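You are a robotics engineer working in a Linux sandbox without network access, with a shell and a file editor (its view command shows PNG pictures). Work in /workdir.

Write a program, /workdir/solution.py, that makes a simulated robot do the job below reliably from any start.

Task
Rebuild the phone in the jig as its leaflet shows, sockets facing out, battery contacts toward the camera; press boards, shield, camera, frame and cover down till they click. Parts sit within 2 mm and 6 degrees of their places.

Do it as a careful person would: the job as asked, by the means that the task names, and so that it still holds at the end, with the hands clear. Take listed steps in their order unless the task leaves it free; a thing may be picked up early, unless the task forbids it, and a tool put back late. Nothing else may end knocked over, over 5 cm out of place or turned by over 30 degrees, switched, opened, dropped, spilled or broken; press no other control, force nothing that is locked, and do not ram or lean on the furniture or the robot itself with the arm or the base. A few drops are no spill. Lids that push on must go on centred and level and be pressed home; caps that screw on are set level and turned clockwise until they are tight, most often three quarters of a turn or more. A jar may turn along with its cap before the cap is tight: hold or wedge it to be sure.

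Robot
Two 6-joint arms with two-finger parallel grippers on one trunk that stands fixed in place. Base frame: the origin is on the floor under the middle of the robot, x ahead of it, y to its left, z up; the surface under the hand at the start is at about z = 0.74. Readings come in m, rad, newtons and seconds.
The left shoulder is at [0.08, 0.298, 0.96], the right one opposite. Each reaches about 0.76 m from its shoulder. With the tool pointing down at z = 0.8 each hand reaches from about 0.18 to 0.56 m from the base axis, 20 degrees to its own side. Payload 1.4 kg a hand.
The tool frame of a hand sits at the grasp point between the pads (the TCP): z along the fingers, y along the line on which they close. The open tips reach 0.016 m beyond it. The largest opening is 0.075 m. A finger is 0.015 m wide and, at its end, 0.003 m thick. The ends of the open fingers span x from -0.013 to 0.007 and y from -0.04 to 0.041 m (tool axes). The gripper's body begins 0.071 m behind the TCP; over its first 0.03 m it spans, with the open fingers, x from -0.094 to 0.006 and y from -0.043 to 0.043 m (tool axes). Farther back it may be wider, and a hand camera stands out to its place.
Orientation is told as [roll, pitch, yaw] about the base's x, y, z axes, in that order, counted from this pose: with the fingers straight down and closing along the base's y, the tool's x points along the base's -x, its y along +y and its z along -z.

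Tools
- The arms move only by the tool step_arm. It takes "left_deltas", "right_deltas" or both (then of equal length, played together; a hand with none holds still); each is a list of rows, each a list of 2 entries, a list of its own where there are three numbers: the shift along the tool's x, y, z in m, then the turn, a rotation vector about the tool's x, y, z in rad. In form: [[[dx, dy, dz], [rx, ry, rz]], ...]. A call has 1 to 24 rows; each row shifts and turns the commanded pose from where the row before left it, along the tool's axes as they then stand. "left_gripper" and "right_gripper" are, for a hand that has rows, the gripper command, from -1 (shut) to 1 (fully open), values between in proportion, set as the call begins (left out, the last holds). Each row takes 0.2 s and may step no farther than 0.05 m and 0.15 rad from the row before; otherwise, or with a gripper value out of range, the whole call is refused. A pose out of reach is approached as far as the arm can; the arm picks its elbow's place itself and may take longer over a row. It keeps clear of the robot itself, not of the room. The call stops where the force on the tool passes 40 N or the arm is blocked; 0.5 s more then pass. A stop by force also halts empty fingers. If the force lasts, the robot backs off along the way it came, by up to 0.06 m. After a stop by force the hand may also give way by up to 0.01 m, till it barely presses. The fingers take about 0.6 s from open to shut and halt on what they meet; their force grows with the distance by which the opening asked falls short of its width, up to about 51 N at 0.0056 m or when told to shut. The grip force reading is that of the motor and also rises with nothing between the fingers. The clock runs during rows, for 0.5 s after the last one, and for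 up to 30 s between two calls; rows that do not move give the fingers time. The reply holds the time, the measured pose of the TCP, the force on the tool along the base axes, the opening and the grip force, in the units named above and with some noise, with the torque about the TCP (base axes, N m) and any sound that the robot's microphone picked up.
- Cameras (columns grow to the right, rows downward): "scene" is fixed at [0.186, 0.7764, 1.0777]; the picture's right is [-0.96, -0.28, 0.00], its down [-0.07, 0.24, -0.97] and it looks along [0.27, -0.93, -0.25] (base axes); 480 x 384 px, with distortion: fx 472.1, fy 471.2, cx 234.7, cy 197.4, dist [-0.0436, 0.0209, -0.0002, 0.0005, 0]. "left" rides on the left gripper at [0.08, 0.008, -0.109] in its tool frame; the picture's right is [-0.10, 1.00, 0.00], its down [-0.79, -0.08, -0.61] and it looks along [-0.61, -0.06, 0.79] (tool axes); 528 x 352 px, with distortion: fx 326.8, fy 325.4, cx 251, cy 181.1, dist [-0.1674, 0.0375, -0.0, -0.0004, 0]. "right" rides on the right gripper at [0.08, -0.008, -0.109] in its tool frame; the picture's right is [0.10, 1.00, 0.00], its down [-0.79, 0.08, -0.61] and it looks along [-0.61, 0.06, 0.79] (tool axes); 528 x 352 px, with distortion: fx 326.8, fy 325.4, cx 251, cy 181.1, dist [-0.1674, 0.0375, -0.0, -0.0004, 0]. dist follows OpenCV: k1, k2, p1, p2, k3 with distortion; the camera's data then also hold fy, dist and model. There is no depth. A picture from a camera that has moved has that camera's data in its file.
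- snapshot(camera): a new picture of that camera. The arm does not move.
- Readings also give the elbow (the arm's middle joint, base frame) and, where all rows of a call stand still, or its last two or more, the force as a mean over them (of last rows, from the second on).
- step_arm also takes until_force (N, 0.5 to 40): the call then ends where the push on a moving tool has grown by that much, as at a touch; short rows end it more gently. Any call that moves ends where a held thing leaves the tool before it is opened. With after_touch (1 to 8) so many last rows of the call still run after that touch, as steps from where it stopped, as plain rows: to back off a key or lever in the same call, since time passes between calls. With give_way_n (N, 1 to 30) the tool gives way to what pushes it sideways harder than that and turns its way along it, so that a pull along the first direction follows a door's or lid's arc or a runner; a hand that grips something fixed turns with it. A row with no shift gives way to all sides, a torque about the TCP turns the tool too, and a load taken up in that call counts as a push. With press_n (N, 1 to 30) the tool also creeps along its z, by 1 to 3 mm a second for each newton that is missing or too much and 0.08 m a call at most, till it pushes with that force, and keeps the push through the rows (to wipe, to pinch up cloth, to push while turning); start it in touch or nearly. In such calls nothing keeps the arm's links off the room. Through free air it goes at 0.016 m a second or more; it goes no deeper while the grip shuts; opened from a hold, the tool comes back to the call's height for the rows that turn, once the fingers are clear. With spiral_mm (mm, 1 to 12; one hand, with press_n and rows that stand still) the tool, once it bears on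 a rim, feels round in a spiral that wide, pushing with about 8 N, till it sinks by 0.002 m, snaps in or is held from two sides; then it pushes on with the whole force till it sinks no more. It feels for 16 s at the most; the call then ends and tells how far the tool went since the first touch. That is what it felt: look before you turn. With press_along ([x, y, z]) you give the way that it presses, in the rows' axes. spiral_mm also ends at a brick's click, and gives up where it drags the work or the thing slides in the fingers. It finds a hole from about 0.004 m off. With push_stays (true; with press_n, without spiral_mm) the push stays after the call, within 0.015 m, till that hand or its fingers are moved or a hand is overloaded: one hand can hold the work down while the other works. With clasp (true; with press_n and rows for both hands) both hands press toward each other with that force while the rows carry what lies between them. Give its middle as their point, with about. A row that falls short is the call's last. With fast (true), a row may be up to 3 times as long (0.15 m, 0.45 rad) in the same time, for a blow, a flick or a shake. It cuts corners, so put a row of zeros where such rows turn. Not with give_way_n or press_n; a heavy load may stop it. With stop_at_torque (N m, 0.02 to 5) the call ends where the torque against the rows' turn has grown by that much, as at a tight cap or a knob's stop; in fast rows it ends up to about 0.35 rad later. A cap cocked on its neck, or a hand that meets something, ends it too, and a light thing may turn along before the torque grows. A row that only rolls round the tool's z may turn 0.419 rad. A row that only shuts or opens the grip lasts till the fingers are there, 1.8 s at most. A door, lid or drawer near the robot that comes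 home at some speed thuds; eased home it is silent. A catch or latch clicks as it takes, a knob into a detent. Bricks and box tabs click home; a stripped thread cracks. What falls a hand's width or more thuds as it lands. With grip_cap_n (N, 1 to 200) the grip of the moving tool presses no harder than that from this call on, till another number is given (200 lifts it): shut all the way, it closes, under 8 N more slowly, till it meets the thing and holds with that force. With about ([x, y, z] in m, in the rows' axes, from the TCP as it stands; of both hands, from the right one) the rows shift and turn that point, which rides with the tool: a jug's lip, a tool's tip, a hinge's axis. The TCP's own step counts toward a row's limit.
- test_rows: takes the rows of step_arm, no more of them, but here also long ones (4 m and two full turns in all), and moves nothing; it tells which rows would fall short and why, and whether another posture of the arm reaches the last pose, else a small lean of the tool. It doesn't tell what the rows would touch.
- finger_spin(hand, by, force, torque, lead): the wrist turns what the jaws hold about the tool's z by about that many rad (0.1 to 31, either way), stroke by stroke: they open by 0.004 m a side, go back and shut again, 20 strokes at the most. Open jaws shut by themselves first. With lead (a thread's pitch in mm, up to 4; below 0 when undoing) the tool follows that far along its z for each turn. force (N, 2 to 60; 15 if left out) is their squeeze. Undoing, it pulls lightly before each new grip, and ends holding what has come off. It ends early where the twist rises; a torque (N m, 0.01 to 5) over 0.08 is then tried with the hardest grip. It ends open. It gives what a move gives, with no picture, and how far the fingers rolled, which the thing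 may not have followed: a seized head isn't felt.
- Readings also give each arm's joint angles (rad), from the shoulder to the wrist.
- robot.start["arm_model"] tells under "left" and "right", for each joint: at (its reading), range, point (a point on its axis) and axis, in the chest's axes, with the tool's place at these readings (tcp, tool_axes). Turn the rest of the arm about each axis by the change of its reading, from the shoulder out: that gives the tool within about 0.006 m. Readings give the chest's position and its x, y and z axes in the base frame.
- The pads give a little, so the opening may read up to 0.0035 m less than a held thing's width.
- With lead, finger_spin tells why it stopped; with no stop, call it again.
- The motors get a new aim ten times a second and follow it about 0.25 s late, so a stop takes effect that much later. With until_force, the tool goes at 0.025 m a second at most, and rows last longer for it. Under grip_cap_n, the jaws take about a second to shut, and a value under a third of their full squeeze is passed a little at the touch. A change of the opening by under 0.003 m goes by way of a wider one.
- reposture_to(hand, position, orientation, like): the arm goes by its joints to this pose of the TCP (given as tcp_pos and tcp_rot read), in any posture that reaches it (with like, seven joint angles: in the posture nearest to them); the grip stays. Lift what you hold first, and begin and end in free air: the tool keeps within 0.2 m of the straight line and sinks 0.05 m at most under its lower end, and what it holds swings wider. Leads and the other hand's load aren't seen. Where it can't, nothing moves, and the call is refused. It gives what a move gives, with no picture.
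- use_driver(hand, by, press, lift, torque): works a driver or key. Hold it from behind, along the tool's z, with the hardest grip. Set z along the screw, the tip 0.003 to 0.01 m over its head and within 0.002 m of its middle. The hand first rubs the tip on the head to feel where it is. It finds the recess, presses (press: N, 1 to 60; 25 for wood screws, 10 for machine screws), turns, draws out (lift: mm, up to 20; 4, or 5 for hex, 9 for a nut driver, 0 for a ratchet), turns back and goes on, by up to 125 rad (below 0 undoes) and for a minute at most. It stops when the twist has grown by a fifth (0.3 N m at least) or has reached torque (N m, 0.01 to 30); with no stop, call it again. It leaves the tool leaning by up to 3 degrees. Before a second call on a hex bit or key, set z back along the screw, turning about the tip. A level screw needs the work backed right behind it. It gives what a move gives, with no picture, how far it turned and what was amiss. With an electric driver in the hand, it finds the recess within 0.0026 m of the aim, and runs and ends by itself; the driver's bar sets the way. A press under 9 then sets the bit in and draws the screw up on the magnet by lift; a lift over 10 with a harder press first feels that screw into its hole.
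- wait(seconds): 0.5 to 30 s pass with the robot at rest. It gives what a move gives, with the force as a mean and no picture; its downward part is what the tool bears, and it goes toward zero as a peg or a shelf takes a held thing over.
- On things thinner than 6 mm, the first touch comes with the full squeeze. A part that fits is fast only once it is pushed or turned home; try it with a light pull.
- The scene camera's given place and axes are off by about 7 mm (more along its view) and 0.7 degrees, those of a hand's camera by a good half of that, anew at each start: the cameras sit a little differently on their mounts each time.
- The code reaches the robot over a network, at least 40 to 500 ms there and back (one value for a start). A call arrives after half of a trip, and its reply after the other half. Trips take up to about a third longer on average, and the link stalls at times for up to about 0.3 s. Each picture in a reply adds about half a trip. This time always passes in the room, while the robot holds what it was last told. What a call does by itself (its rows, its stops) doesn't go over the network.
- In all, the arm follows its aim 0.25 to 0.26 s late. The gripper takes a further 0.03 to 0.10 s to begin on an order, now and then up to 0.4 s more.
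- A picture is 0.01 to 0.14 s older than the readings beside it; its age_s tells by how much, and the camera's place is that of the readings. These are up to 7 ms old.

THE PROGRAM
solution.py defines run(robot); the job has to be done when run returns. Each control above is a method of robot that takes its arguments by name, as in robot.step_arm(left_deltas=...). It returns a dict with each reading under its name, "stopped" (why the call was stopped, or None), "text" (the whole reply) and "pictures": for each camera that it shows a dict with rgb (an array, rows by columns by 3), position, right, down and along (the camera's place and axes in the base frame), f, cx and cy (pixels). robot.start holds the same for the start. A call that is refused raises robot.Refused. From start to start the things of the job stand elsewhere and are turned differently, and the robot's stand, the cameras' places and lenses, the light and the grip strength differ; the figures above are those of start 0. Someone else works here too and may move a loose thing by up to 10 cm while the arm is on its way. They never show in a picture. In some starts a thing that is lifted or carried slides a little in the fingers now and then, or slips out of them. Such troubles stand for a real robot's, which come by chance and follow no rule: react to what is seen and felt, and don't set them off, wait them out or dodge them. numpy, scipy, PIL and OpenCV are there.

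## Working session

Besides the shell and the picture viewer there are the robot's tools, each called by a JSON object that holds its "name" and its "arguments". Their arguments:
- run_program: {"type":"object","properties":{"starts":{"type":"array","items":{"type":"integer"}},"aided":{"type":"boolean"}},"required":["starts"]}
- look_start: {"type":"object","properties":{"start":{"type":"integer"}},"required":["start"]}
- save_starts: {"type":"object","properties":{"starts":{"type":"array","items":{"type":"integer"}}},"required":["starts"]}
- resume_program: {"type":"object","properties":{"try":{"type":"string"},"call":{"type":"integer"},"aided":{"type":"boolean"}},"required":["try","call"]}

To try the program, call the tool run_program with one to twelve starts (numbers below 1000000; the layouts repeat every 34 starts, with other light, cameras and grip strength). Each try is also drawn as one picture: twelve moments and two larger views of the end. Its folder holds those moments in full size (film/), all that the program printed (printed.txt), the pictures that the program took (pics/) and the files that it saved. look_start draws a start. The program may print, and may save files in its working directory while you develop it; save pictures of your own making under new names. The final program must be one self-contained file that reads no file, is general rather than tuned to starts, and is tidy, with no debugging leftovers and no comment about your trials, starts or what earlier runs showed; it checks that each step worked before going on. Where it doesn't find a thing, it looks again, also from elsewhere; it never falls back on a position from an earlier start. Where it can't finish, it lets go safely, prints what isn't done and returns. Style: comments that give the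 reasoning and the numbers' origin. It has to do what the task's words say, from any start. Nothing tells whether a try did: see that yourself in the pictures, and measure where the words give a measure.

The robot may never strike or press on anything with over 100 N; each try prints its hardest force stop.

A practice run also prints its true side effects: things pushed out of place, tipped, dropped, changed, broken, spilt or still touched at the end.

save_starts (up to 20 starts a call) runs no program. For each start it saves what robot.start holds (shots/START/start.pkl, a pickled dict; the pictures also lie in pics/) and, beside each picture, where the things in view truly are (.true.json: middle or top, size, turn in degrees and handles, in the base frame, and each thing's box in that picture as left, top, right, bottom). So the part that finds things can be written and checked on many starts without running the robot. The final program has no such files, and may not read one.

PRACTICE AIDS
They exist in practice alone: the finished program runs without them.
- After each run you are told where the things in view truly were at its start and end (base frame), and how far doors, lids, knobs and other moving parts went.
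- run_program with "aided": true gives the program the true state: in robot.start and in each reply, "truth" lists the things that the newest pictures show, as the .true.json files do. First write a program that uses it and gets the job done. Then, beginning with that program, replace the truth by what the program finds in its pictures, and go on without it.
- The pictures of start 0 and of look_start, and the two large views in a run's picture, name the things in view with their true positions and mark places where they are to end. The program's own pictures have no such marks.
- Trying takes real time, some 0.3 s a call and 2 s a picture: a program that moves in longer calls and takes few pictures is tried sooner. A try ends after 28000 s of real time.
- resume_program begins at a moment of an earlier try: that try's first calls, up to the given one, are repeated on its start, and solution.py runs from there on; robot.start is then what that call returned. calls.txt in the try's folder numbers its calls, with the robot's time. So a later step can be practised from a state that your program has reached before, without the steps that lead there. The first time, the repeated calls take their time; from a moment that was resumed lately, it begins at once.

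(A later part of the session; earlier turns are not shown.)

```bash
cd /workdir; cat src/c_vision.py
```

```text
# ---------------------------------------------------------------------------------------------
# Seeing. The readings are off by more than the parts may be, so every pose that matters comes
# from laying the shapes' edges over those of a picture.

class Picture:
    """A picture, addressed in the pixels of an ideal pinhole camera centred on its axis."""

    def __init__(self, data):
        self.rgb = np.asarray(data["rgb"], np.float32)
        self.f = data["f"]
        self.scale = np.array([data["f"], data.get("fy", data["f"])])
        self.centre = np.array([data["cx"], data["cy"]])
        self.dist = data.get("dist", np.zeros(5))
        axes = np.array([data["right"], data["down"], data["along"]]).T
        self.pose = pose(1000 * np.array(data["position"]), Rotation.from_matrix(axes).as_matrix())

    def halved(self):
        small = copy.copy(self)
        small.rgb, small.f, small.scale, small.centre = cv2.pyrDown(self.rgb), self.f / 2, self.scale / 2, self.centre / 2
        return small

    def project(self, points):
        return self.f * points[..., :2] / np.maximum(points[..., 2:], 1.0)

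    def pixels(self, uv):
        k1, k2, p1, p2, k3 = self.dist
        x, y = uv[..., 0] / self.f, uv[..., 1] / self.f
        r2 = np.minimum(x * x + y * y, 2.0)         # the lens's polynomial folds back far outside the picture
        radial = 1 + r2 * (k1 + r2 * (k2 + r2 * k3))
        bent = np.stack([x * radial + 2 * p1 * x * y + p2 * (r2 + 2 * x * x),
                         y * radial + 2 * p2 * x * y + p1 * (r2 + 2 * y * y)], -1)
        return bent * self.scale + self.centre

    def inside(self, uv, margin=2):
        xy = self.pixels(uv)
        return ((xy >= margin) & (xy <= np.array(self.rgb.shape[1::-1]) - 1 - margin)).all(-1)

    def sample(self, uv):
        xy = self.pixels(uv).astype(np.float32)
        return cv2.remap(self.rgb, xy, None, cv2.INTER_CUBIC, borderMode=cv2.BORDER_REPLICATE)


def cast(rays, placed):
    """Depth, colour and owner of what each ray (x / z, y / z) meets first, of (thing, pose in the camera)."""
    shape = rays.shape[:-1]
    u, v = np.ascontiguousarray(rays.reshape(-1, 2).T)
    rays = np.array([u, v, np.ones(len(u))])
    depth, owner = np.full(len(u), 1e6), np.full(len(u), -1)
    colour = np.tile(np.r_[MAT_COLOUR, 0.0], (len(u), 1))
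    for index, (thing, at) in enumerate(placed):
        for solid in thing.solids:
            corners = apply(at, solid.corners)
            box = corners[:, :2] / np.maximum(corners[:, 2:], 1.0)
            low, high = box.min(0), box.max(0)
            near = np.flatnonzero((u >= low[0]) & (u <= high[0]) & (v >= low[1]) & (v <= high[1]))
            normals = solid.planes[:, :3] @ at[:3, :3].T
            outside = solid.planes[:, 3] - normals @ at[:3, 3]
            front = outside > 0
            if not len(near) or not front.any():
                continue
            # In terms of 1 / depth, a ray enters at the least value of the faces turned to the camera.
            nearness = (normals / -outside[:, None]) @ rays[:, near]
            face, enter = nearness[front].argmin(0), nearness[front].min(0)
            hit = (enter > nearness[~front].max(0)) & (enter * depth[near] > 1)
            depth[near[hit]], owner[near[hit]] = 1 / enter[hit], index
            upward = solid.planes[front, 2][face[hit]] > 0.7
            colour[near[hit]] = np.where(upward[:, None], solid.top, solid.side)
    return depth.reshape(shape), colour.reshape(shape + (4,)), owner.reshape(shape)


class Edges:
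    """Points on the visible edges of the first few placed things, and where the picture has each."""

    SPACING = 3.5       # px between the points of an edge
    STEP = 0.5          # px between the samples of a profile across it
    HALF = 6            # samples to either side that make up a profile; the lens blurs by about 1 px

    def __init__(self, picture, placed, count, reach):
        rows = np.vstack([self.strew(picture, *placed[index], index) for index in range(count)])
        rows = rows[picture.inside(picture.project(rows[:, :3]), 4)]
        uv, normal = picture.project(rows[:, :3]), rows[:, [4, 3]] * [1, -1]
        depth, colour, _ = cast(self.across(uv, normal, np.array([-0.05, 0.05])) / picture.f, placed)
        seen = (depth.min(1) > rows[:, 2] - 0.3) & (np.abs(colour[:, 0] - colour[:, 1]).max(1) > 12)
        self.points, self.uv, self.normal = rows[seen, :3], uv[seen], normal[seen]
        self.weight, self.owner = rows[seen, 5], rows[seen, 6].astype(int)
        self.place = self.worth = np.zeros((0, 3))
        if seen.any():
            self.find(picture, placed, reach, colour[seen, :, 3].max(1) > 0)

    def strew(self, picture, thing, at, index):
        """Rows of: point in the camera, direction in the picture, weight, index."""
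        ends = apply(at, thing.edges)
        ends = ends[ends[:, :, 2].min(1) > 10]
        line = np.diff(picture.project(ends), axis=1)[:, 0]
        length = np.linalg.norm(line, axis=1)
        count = np.where(length < 0.8, 0, np.maximum(1, np.round(length / self.SPACING))).astype(int)
        which = np.repeat(np.arange(len(ends)), count)
        share = (np.arange(len(which)) - np.repeat(np.cumsum(count) - count, count) + 0.5) / count[which]
        start, end = ends[which, 0], ends[which, 1]
        along = share * start[:, 2] / (share * start[:, 2] + (1 - share) * end[:, 2])
        return np.c_[start + along[:, None] * (end - start), line[which] / length[which, None],
                     np.minimum(1, length[which] / count[which] / self.SPACING), np.full(len(which), index)]

    @staticmethod
    def across(uv, normal, offsets):
        return uv[:, None] + offsets[:, None] * normal[:, None]

    def find(self, picture, placed, reach, shiny):
        """Sets the three best places of each point along its normal (px), and their worth (0 to 1)."""
        step, half, extra = self.STEP, self.HALF, round(reach / self.STEP)
        offsets = np.arange(-half, half + 1) * step
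        window = np.exp(-0.5 * (offsets / 2.0) ** 2)

        # The change of colour to be expected across the edge, neighbouring edges included.
        near = self.across(self.uv, self.normal, (np.arange(-half - 1, half + 1) + 0.5) * step)
        expected = np.diff(cast(near / picture.f, placed)[1][..., :3], axis=1)
        expected = gaussian_filter1d(expected, 0.9 / step, axis=1, mode="constant")
        size = np.sqrt((expected ** 2).sum(2) @ window)[:, None] + 1e-3

        # The change found in the picture, averaged along the edge against the grain.
        far = self.across(self.uv, self.normal, (np.arange(-half - extra - 1, half + extra + 1) + 0.5) * step)
        along = (self.normal[:, ::-1] * [-1, 1])[:, None]
        found = sum(picture.sample(far + side * along) for side in (-1.2, 0, 1.2)) / 3
        found = gaussian_filter1d(np.diff(found, axis=1), 0.5 / step, axis=1)
        found = np.lib.stride_tricks.sliding_window_view(found, len(window), axis=1)
        response = np.einsum("nsck,nkc->ns", found, window[:, None] * expected) / size
        energy = np.sqrt(np.einsum("nsck,nsck,k->ns", found, found, window))
        gain = response / size

        # A shiny face may mirror anything, so a plain step of any colour counts as its edge too.
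        bump = np.exp(-0.5 * (offsets / 0.9) ** 2)
        plain = np.linalg.norm(found[shiny] @ (bump * window / np.sqrt(window @ bump ** 2)), axis=2)
        odd = plain.max(1) > 1.4 * response[shiny].max(1)
        odd_rows = np.flatnonzero(shiny)[odd]
        response[odd_rows], gain[shiny] = plain[odd], 1
        self.weight[odd_rows] *= 0.5

        # A peak is worth more the more alike the profiles are, in form and, within what light does, in size.
        before, middle, after = response[:, :-2], response[:, 1:-1], response[:, 2:]
        likeness, gain = middle / (energy[:, 1:-1] + 1), gain[:, 1:-1]
        worth = (np.clip((likeness - 0.45) / 0.35, 0, 1) * np.clip((gain - 0.15) / 0.35, 0, 1)
                 * np.clip(4 / np.maximum(gain, 1e-3) - 0.5, 0.3, 1) * np.clip(middle / 10, 0, 1))
        worth *= (middle > before) & (middle >= after)
        place = step * (np.arange(1 - extra, extra) + 0.5 * (after - before) / np.maximum(2 * middle - after - before, 1e-6))
        best = np.argsort(-worth, axis=1)[:, :3]
        self.worth = np.take_along_axis(worth, best, 1) * self.weight[:, None]
        self.place = np.where(self.worth > 0, np.take_along_axis(place, best, 1), 0)

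    def slopes(self, picture, frame):
        """How far each point moves along its normal (px) for a twist of that frame."""
        depth = self.points[:, 2:]
        pull = picture.f * np.c_[self.normal / depth, -(self.normal * self.points[:, :2]).sum(1, keepdims=True) / depth ** 2]
        pull = pull @ frame[:3, :3]
        return np.c_[pull, np.cross(apply(inverse(frame), self.points), pull)]


def agreement(place, worth, shift, scale):
    """For points shifted so: the weight and the place of the peak that suits each best."""
    weights = worth / (1 + ((place - shift[:, None]) / scale) ** 2) ** 2
    best = weights.argmax(1), np.arange(len(place))
    return weights[best[::-1]], place[best[::-1]]


def refine(slopes, place, worth, centre, start, scales):
    """A robust fit of unknowns that are expected at centre, give or take 1. Gives them, their score, their precision."""
    unknowns = start
    for scale in scales:
        weights, places = agreement(place, worth, slopes @ unknowns, scale)
        weighted = slopes.T * (weights / scale ** 2)
        precision = weighted @ slopes + np.eye(len(start))
        unknowns = np.linalg.solve(precision, weighted @ places + centre)
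    score = agreement(place, worth, slopes @ unknowns, 1.5 * scales[-1])[0].sum() - 0.5 * np.sum((unknowns - centre) ** 2)
    return unknowns, score, precision


def explore(slopes, place, worth, centre):
    """The same where wrong edges may lie nearer than the right ones: refines the best of many random guesses."""
    guesses = centre + np.random.default_rng(0).standard_normal((1200, len(centre))) * np.linspace(0.3, 1.5, 1200)[:, None]
    some = slice(None, None, 1 + len(place) // 250)
    misses = place[some] - (guesses @ slopes[some].T)[..., None]
    scores = (worth[some] / (1 + misses ** 2 / 6) ** 2).max(2).sum(1) - 0.5 * ((guesses - centre) ** 2).sum(1)
    starts = [np.zeros(len(centre)), *guesses[np.argsort(-scores)[:10]]]
    return max((refine(slopes, place, worth, centre, start, (3, 2.2, 1.6, 1.2, 1, 0.8)) for start in starts), key=lambda fit: fit[1])[0]


class View:
    """The poses of a camera and of the traced things that explain a picture best. Other things only hide these."""

    def __init__(self, picture, camera, pivot, camera_spread, traced, others=(), guess=None):
        self.picture, self.traced, self.others = picture, list(traced), list(others)
        self.first_camera, self.pivot = camera, pose(pivot)
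        self.first_poses = [thing.pose for thing in traced]
        # Six unknowns for the camera (about the pivot) and for each thing, in units of their spreads.
        self.roots = [root(camera_spread)] + [root(thing.spread) for thing in traced]
        self.unknowns = np.zeros((len(self.roots), 6)) if guess is None else guess
        self.update()
        for level, reach in ((picture.halved(), 11), (picture, 7), (picture, 3), (picture, 2.5)):
            self.fit(level, reach)

    def update(self):
        twists = [from_twist(factor @ unknowns) for factor, unknowns in zip(self.roots, self.unknowns)]
        self.camera = self.pivot @ twists[0] @ inverse(self.pivot) @ self.first_camera
        self.poses = [first @ twist for first, twist in zip(self.first_poses, twists[1:])]
        room = inverse(self.camera)
        poses = self.poses + [thing.pose for thing in self.others]
        self.placed = [(thing, at if thing.carried else room @ at) for thing, at in zip(self.traced + self.others, poses)]

    def fit(self, picture, reach):
        edges = Edges(picture, self.placed, len(self.traced), reach)
        standing = ~np.array([thing.carried for thing in self.traced])[edges.owner]
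        blocks = [-edges.slopes(picture, inverse(self.camera) @ self.pivot) * standing[:, None]]
        blocks += [edges.slopes(picture, at) * (edges.owner == index)[:, None]
                   for index, (_, at) in enumerate(self.placed[:len(self.traced)])]
        blocks = [block_slopes @ factor for block_slopes, factor in zip(blocks, self.roots)]

        # Whatever may be more than 1 px off is first sought by itself, the camera before the things.
        steps, shift = np.zeros_like(self.unknowns), np.zeros(len(edges.place))
        for index, slopes in enumerate(blocks if reach > 3 else []):
            rows = slopes.any(1)
            if rows.any() and np.sqrt((slopes[rows] ** 2).sum(1).mean()) > 1:
                steps[index] = explore(slopes[rows], edges.place[rows] - shift[rows, None], edges.worth[rows], -self.unknowns[index])
                shift += slopes @ steps[index]
        slopes = np.hstack(blocks)
        steps, _, precision = refine(slopes, edges.place, edges.worth, -self.unknowns.ravel(), steps.ravel(),
                                              (1.5, 1.2, 1, 0.8, 0.7, 0.7))
        self.unknowns = self.unknowns + steps.reshape(-1, 6)
        factors = block_diag(*self.roots)
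        self.covariance = factors @ np.linalg.solve(precision, factors.T)
        self.found = np.bincount(edges.owner, agreement(edges.place, edges.worth, slopes @ steps, 1.0)[0], len(self.traced))
        self.sought = np.bincount(edges.owner, edges.weight, len(self.traced))
        # A third of the edges finds a peak by chance, so a fit gains nothing by bringing more of them into view.
        self.merit = self.found.sum() - 0.3 * self.sought.sum() - 0.5 * np.sum(self.unknowns ** 2)
        self.update()

    def support(self, *things):
        """The share of those things' edges that the picture bears out."""
        which = [self.traced.index(thing) for thing in things]
        return self.found[which].sum() / (self.sought[which].sum() + 1)

    def spread_of(self, thing=None):
        first = 0 if thing is None else 6 * self.traced.index(thing) + 6
        return self.covariance[first:first + 6, first:first + 6]

    def pose_of(self, thing):
        return self.poses[self.traced.index(thing)]


def best_view(picture, camera, pivot, camera_spread, traced, others=(), good=0.6, restarts=6):
    """Edges are sought within 22 px only, so where the first fit is poor it is begun anew elsewhere."""
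    best = View(picture, camera, pivot, camera_spread, traced, others)
    random = np.random.default_rng(0)
    for _ in range(restarts):
        if best.support(*traced) > good:
            break
        guess = 1.3 * random.standard_normal(best.unknowns.shape)
        best = max(best, View(picture, camera, pivot, camera_spread, traced, others, guess), key=lambda view: view.merit)
    return best


class Plan:
    """A picture redrawn as if from above, for a level plane; in it a thing of unknown place and turn can be sought."""

    def __init__(self, picture, camera, hiding, limits, height, cell):
        self.camera, self.height, self.cell = camera, height, cell
        self.corner = np.array([limits[0], limits[2]], float)
        x, y = np.meshgrid(np.arange(limits[0], limits[1], cell), np.arange(limits[2], limits[3], cell))
        points = apply(inverse(camera), np.stack([x, y, np.full(x.shape, height)], -1))
        uv = picture.project(points)
        self.seen = picture.inside(uv) & (points[..., 2] > 30) & (cast(uv / picture.f, hiding)[2] < 0)
        self.seen = cv2.erode(self.seen.astype(np.uint8), np.ones((3, 3))) > 0
        self.rgb = cv2.GaussianBlur(picture.sample(uv), (0, 0), 0.7)
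        self.rgb[~self.seen] = np.median(self.rgb[self.seen], axis=0) if self.seen.any() else 0

    def paint(self, solids, at, slant, radius, ground):
        """The solids as this plan would show them round its middle cell, painted from the lowest up."""
        size = 2 * radius + 1
        canvas = np.tile(np.float32(ground), (2 * size, 2 * size, 1))
        for solid in sorted(solids, key=lambda solid: solid.level):
            corners = apply(at, solid.corners)
            flat = (corners[:, :2] + (corners[:, 2:] - self.height) * slant) / self.cell + radius + 0.25
            flat = np.round(16 * flat).astype(np.int32)
            cv2.fillConvexPoly(canvas, cv2.convexHull(flat), solid.side[:3].tolist(), shift=3)
            cv2.fillConvexPoly(canvas, flat[len(flat) // 2:], solid.top[:3].tolist(), shift=3)
        return cv2.GaussianBlur(cv2.resize(canvas, (size, size), interpolation=cv2.INTER_AREA), (0, 0), 0.7)

    def matches(self, solids, foot, yaws, tile, ground=MAT_COLOUR, count=4):
        """The likeliest poses of solids that stand at that height."""
        reach = max(np.linalg.norm(solid.corners[:, :2], axis=1).max() for solid in solids)
        radius, side = int(reach / self.cell) + 3, int(tile / self.cell)
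        padded = cv2.copyMakeBorder(self.rgb, *[radius] * 4, cv2.BORDER_REPLICATE)
        found = []
        # A thing is seen at a slant that changes across the plan, so it is painted anew for each tile.
        for row, column in itertools.product(range(0, self.seen.shape[0], side), range(0, self.seen.shape[1], side)):
            seen = self.seen[row:row + side, column:column + side]
            if seen.mean() < 0.05:
                continue
            area = padded[row:row + len(seen) + 2 * radius, column:column + seen.shape[1] + 2 * radius]
            middle = self.corner + self.cell * (np.array([column, row]) + side / 2)
            slant = (middle - self.camera[:2, 3]) / (self.camera[2, 3] - self.height)
            for yaw in yaws:
                template = self.paint(solids, pose([0, 0, foot], yaw=yaw), slant, radius, ground)
                _, score, _, cell = cv2.minMaxLoc(cv2.matchTemplate(area, template, cv2.TM_CCOEFF_NORMED))
                found.append((score, pose([*(self.corner + self.cell * (np.array(cell) + [column, row])), foot], yaw=yaw)))
        kept = []
        for _, at in sorted(found, key=lambda pair: -pair[0]):
            if len(kept) < count and all(np.linalg.norm(to_twist(inverse(other) @ at) * [1, 1, 1, 0, 0, reach]) > 0.4 * reach
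                                         for other in kept):
                kept.append(at)
        return kept
```

```bash
cd /workdir; cat src/a_geometry.py src/b_shapes.py; cat zz.py
```

```text
import copy
import itertools
import re

import cv2
import numpy as np
from scipy.linalg import block_diag
from scipy.ndimage import gaussian_filter1d
from scipy.spatial import ConvexHull
from scipy.spatial.transform import Rotation


# ---------------------------------------------------------------------------------------------
# Poses are 4 x 4 matrices in mm. A twist is a small shift (mm) followed by a turn (rad), and a
# spread is the covariance of such a twist.

DEGREES = np.repeat([1, 180 / np.pi], 3)        # shows a twist in mm and degrees


def turn(vector):
    return cv2.Rodrigues(np.array(vector, float))[0]


def pose(position=(0, 0, 0), axes=None, yaw=0.0):
    matrix = np.eye(4)
    matrix[:3, :3] = turn([0, 0, np.radians(yaw)]) if axes is None else axes
    matrix[:3, 3] = position
    return matrix


def inverse(matrix):
    return np.linalg.inv(matrix)


def apply(matrix, points):
    return np.asarray(points, float) @ matrix[:3, :3].T + matrix[:3, 3]


def from_twist(twist):
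    return pose(twist[:3], turn(twist[3:]))


def to_twist(matrix):
    return np.r_[matrix[:3, 3], Rotation.from_matrix(matrix[:3, :3]).as_rotvec()]


def twist_between(start, end):
    """The shift and the turn from one pose to another, both along the room's axes."""
    return to_twist(pose(end[:3, 3] - start[:3, 3], end[:3, :3] @ start[:3, :3].T))


def moved(start, twist):
    return pose(start[:3, 3] + twist[:3], turn(twist[3:]) @ start[:3, :3])


def raised(start, height):
    return pose([0, 0, height]) @ start


def adjoint(matrix):
    """Carries a twist from the axes of a pose into those that the pose is given in."""
    axes = matrix[:3, :3]
    return np.block([[axes, np.cross(matrix[:3, 3], axes, axisb=0, axisc=0)], [np.zeros((3, 3)), axes]])


def spread(shift, degrees):
    """A spread from standard deviations along and about the three axes."""
    return np.diag(np.r_[np.broadcast_to(shift, 3), np.radians(np.broadcast_to(degrees, 3))] ** 2)


def root(covariance):
    values, vectors = np.linalg.eigh(covariance)
    return vectors * np.sqrt(np.maximum(values, 0))


def yaw_of(matrix):
    return np.degrees(np.arctan2(matrix[1, 0], matrix[0, 0]))


def lean_of(matrix):
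    return np.degrees(np.arccos(np.clip(matrix[2, 2], -1, 1)))


# ---------------------------------------------------------------------------------------------
# Shapes. Each thing is a few convex solids. Its origin is the middle of its underside, and its
# y runs toward the camera end of the phone. Sizes (mm) and colours (RGB) are measured from
# pictures of the hand cameras, to about 0.2 mm. A fourth colour entry of 1 marks a shiny face.

class Solid:
    """A convex body: the planes that bound it, its edges and its colours."""

    def __init__(self, low, high, top, side=None):
        low, high = np.asarray(low, float), np.asarray(high, float)
        self.corners, self.level = np.vstack([low, high]), high[0, 2]
        planes = ConvexHull(self.corners).equations
        self.planes = planes[np.unique(planes.round(4), axis=0, return_index=True)[1]]
        self.edges = np.concatenate([np.stack([high, np.roll(high, -1, 0)], 1),
                                     np.stack([low, np.roll(low, -1, 0)], 1),
                                     np.stack([low, high], 1)])
        self.top = np.r_[top, 0][:4].astype(float)
        self.side = self.top * [0.7, 0.7, 0.7, 1] if side is None else np.r_[side, 0][:4].astype(float)
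        if high[0, 2] - low[0, 2] < 0.1:
            self.edges = self.edges[:len(high)]

    def placed(self, at):
        twin = copy.copy(self)
        twin.corners, twin.edges, twin.planes = apply(at, self.corners), apply(at, self.edges), self.planes @ inverse(at)
        twin.level = self.level + at[2, 3]
        return twin


def span(half_x, half_y, x=0.0, y=0.0):
    return x - half_x, x + half_x, y - half_y, y + half_y


def outline(limits, radius, steps):
    """The corners of a rectangle (left, right, near, far), themselves rounded in so many steps."""
    left, right, near, far = limits
    radius = min(radius, (right - left) / 2 - 0.01, (far - near) / 2 - 0.01)
    centres = [(right - radius, far - radius), (left + radius, far - radius),
               (left + radius, near + radius), (right - radius, near + radius)]
    angles = np.linspace(0, np.pi / 2, steps + 1)
    return np.array([(x + radius * np.cos(angle), y + radius * np.sin(angle))
                     for quarter, (x, y) in enumerate(centres) for angle in angles + quarter * np.pi / 2])


def prism(corners, low, high, top, side=None):
    ones = np.ones((len(corners), 1))
    return Solid(np.hstack([corners, low * ones]), np.hstack([corners, max(high, low + 0.02) * ones]), top, side)


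def block(limits, low, high, top, side=None, radius=0.0):
    return prism(outline(limits, radius, 0 if radius == 0 else 2 if radius < 2 else 4), low, high, top, side)


def disc(radius, low, high, top, side=None, x=0.0, y=0.0):
    return block(span(radius, radius, x, y), low, high, top, side, radius)


def patch(limits, height, colour, radius=0.0):
    """Print on a face."""
    return block(limits, height, height, colour, colour, radius)


def wall(limits, radius, width, low, high, top, side):
    """A wall of that width just inside a rounded rectangle."""
    steps = 3 * (radius > 0)
    outer = outline(limits, radius, steps)
    inner = outline(np.add(limits, [width, -width, width, -width]), max(0, radius - width), steps)
    return [prism(np.array([outer[i - 1], outer[i], inner[i], inner[i - 1]]), low, high, top, side)
            for i in range(len(outer))]


MAT_COLOUR = (108, 138, 115)
SILVER, SILVER_SIDE = (130, 132, 122, 1), (105, 106, 96, 1)
CHIP, DARK = (42, 43, 42), (22, 22, 21)
PINK, PINK_SIDE = (165, 110, 118), (85, 56, 58)
BOTH = (-1, 1)


def jig_shape():
    blue, steel, steel_side = (50, 72, 105), (120, 125, 125, 1), (80, 92, 95)
    solids = [block(span(41.8, 79.7), -24, -16.9, blue, (32, 50, 70), 5.6), block(span(22, 48.5), -16.9, 0, blue, blue)]
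    solids += [disc(3, -15.3, -15.3, (130, 132, 130), x=36 * i, y=74 * j) for i in BOTH for j in BOTH]
    for j in BOTH:
        solids += [block(span(31.9, 6.8, y=55.2 * j), -16.9, 0.3, (95, 98, 98), steel_side),
                   block(span(31.9, 1.55, y=60.45 * j), 0.3, 1.1, steel, steel_side)]
        solids += [block(span(1.55, 5.3, 30.35 * i, 53.6 * j), 0.3, 1.1, steel, steel_side) for i in BOTH]
    return solids


def chassis_shape():
    gold, bed, rib, rib_side = (165, 125, 65), (85, 85, 72, 1), (44, 44, 42), (27, 27, 26)
    pockets = [(span(5.85, 8.35, -17.3, 46.5), 0), (span(7.35, 7.35, 0, 45.95), 0), (span(6.85, 6.85, 17.05, 46.45), 6.85),
               (span(13.45, 7.6, -10.5, -48), 0), (span(9.85, 7.5, 14.1, -48), 0)]
    return [block(span(27.6, 57.5), 0, 3.1, (38, 38, 37), (33, 33, 31), 6.7),
            *wall(span(27.6, 57.5), 6.7, 1.5, 3.1, 4.4, rib, rib_side),
            *(piece for limits, radius in pockets for piece in wall(limits, radius, 0.9, 3.1, 4.6, rib, rib_side)),
            block((-24.45, 24.45, 11, 36), 3.1, 4, bed, DARK), block((18.45, 24.45, -18, 11), 3.1, 4, bed, DARK),
            patch(span(20, 23, -4.45, -15.5), 3.12, (135, 137, 135)),
            patch((-20, 11.1, -27.6, -2.5), 3.16, (160, 162, 160), 1.5),
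            patch(span(1.9, 1, -17.55, 46.4), 3.2, gold), patch(span(2.45, 1, 0, 45.95), 3.2, gold),
            patch(span(4.85, 1, -10.5, -48), 3.2, gold), patch(span(3.45, 1, 14.1, -48), 3.2, gold)]


def white_board_shape():
    posts = [(2.7, 4.5, -56, -14), (3.2, 3.4, 40, -14), (5.6, 4, 22, -60), (6.1, 4.6, 34, 56),
             (3.7, 3.9, -8, -14), (8.2, 3.9, -42, -60), (17, 8.3, -46, 54), (1.8, 5.8, -24.6, 28.8)]
    return [block(span(84.5, 84.5), 0, 5.6, (165, 165, 162), (95, 98, 92), 5.6),
            *(block(span(*post), 5.6, 12 if post[2] == 34 else 14, PINK, PINK_SIDE) for post in posts)]


def grey_board_shape():
    return [block(span(84.8, 99.9), 0, 5.3, (105, 108, 112, 1), (70, 72, 75, 1), 5.7),
            block(span(15.1, 12, 0, -76), 5.3, 14, PINK, PINK_SIDE)]


def logic_shape():
    teal, teal_side, fence = (38, 88, 86), (25, 48, 44), (150, 150, 143, 1)
    return [block((-24.55, 24.55, 1.9, 27.1), 0, 1, teal, teal_side), block((18.4, 24.55, -27.1, 1.9), 0, 1, teal, teal_side),
            block(span(7.9, 6.95, 13, 14.6), 1, 3.6, SILVER, SILVER_SIDE),
            block(span(8.6, 6.5, -11, 14.6), 1, 2.6, fence, fence), patch(span(7.6, 5.5, -11, 14.6), 2.6, (38, 44, 46))]


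def shield_shape():
    return [block(span(10.15, 8.15), 0, 2.7, (155, 157, 145, 1), SILVER_SIDE),
            *(patch(span(0.4, 0.4, 3.5 * i, -4.4), 2.7, CHIP) for i in range(-2, 3))]


def buzzer_shape():
    return [disc(5.3, 0, 4.5, (150, 115, 55, 1), (110, 90, 42, 1)), disc(3.65, 4.5, 4.5, CHIP, CHIP)]


def earphone_shape():
    return [block(span(4.4, 6.9), 0, 4.8, (42, 76, 125), (33, 50, 80)), patch(span(3.3, 1.6, -0.3, -3.4), 4.8, (125, 105, 60, 1))]


def camera_shape():
    return [block(span(5.9, 5.9), 0, 5.25, SILVER, SILVER_SIDE), disc(4.35, 5.25, 7.2, (45, 45, 48), (28, 28, 28)),
            disc(2.2, 7.2, 7.2, (40, 62, 90))]


def speaker_shape():
    return [block(span(8.4, 6.05), 0, 4.6, (50, 52, 50), (34, 36, 34)),
            patch(span(7.35, 5.1), 4.62, (115, 117, 113, 1), 2.6), patch(span(5.55, 3.35), 4.66, (55, 57, 58), 1.9)]


def port_shape():
    return [block(span(12, 6.15), 0, 1.2, (42, 110, 52), (30, 66, 33)),
            block(span(4.2, 3.05, 0.5, -2.9), 1.2, 4.35, SILVER, SILVER_SIDE),
            block(span(4.4, 2.65, 0.5, 3.4), 1.2, 4, CHIP, DARK), block(span(2, 1.8, -8.9), 1.2, 1.8, (115, 95, 48))]


def frame_shape():
    white = (180, 185, 180)         # top and sides alike: the steps between them show in few lights
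    left, right, near, far = -25.5, 15.9, -39.1, 8.1        # the battery's window
    deck = outline(span(28.2, 58.3), 7.3, 3)
    pieces = [np.vstack([deck[deck[:, 1] > 0], [(-28.2, far), (28.2, far)]]),
              np.vstack([deck[deck[:, 1] < 0], [(28.2, near), (-28.2, near)]]),
              outline((-28.2, left, near, far), 0, 0), outline((right, 28.2, near, far), 0, 0)]
    screws = [(-21.9, 50), (-21.9, 14.3), (21.2, 30.1), (21.2, 14.2), (20.1, -42.3), (-0.5, -53.2)]
    return [*wall(span(29.55, 59.7), 8.8, 1.6, 0, 4.4, white, white),
            *wall(span(28.2, 58.3), 7.3, 1.2, 4.4, 7, white, white),
            *(prism(piece, 7, 7.45, white, white) for piece in pieces),
            patch(span(6.55, 6, -0.3, 46.4), 7.45, (70, 55, 58, 1)),
            *(patch(span(0.95, 0.95, x, y), 7.45, (70, 72, 70)) for x, y in screws)]


def battery_shape():
    yellow = (135, 140, 40)
    return [block(span(19.7, 22.8), 0, 5.9, (42, 42, 38), (30, 33, 30), 0.85),
            patch((-18.6, 18.7, -22.2, -17.3), 5.9, yellow), patch((-11.5, 11.6, -2.1, 6.1), 5.9, yellow),
            patch((-17.1, -5.9, 19, 22.6), 5.9, (140, 112, 60))]       # the contacts, at the end of +y


def cover_shape():
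    red = (140, 45, 45)
    return [block(span(29.4, 59.55), 0, 4.3, red, red, 9),
            patch(span(5.35, 5.35, 0.1, 46.5), 4.3, (40, 36, 36, 1), 4), disc(1.8, 4.3, 4.3, (190, 185, 165), x=11.15, y=46.7)]


def fingers_shape(gap):
    """Both fingers along the tool's axes; their side toward the camera is flat, at x = 6.5."""
    grey = (52, 54, 53)
    # For each cross section: z, x of the back, how far the inner face recedes, thickness.
    sections = [(16, -5.8, 0, 2.8), (-10.6, -28, 0.6, 6.9), (-45, -61.8, 3.5, 18.4), (-80, -90, 3.5, 23)]
    solids = []
    for side in BOTH:
        rings = [[(back, side * (gap / 2 + inner), z), (6.5, side * (gap / 2 + inner), z),
                  (6.5, side * (gap / 2 + inner + thick), z), (back, side * (gap / 2 + inner + 1), z)]
                 for z, back, inner, thick in sections]
        tip, shank, base = (Solid(upper, lower, grey, grey) for lower, upper in zip(rings, rings[1:]))
        shank.edges, base.edges = shank.edges[8:], base.edges[:0]       # the base only hides things
        solids += [tip, shank, base]
    return solids


class Thing:
    """A shape, its pose and the spread of that. The pose of what a hand carries is in its camera's axes."""

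    def __init__(self, name, solids):
        self.name = name
        self.pose, self.spread, self.carried = None, np.zeros((6, 6)), False
        self.reshape(solids)

    def reshape(self, solids):
        self.solids = solids
        self.edges = np.concatenate([solid.edges for solid in solids])
        self.corners = np.concatenate([solid.corners for solid in solids])
        self.height = self.corners[:, 2].max()


"""zz.py RUN name|- mode half_x half_y scale cols looks..."""
import sys,glob
from devh import *
from mont import mont
run,name,mode,hx,hy,sc,cols=sys.argv[1:8]
ims=[zoom(loadview(glob.glob(f'runs/{run}*/z/{int(k):03d}.pkl')[0]),None if name=='-' else name,(int(hx),int(hy)),float(sc),mode) for k in sys.argv[8:]]
mont(ims,int(cols),'v/m.png',1,sys.argv[8:])
```

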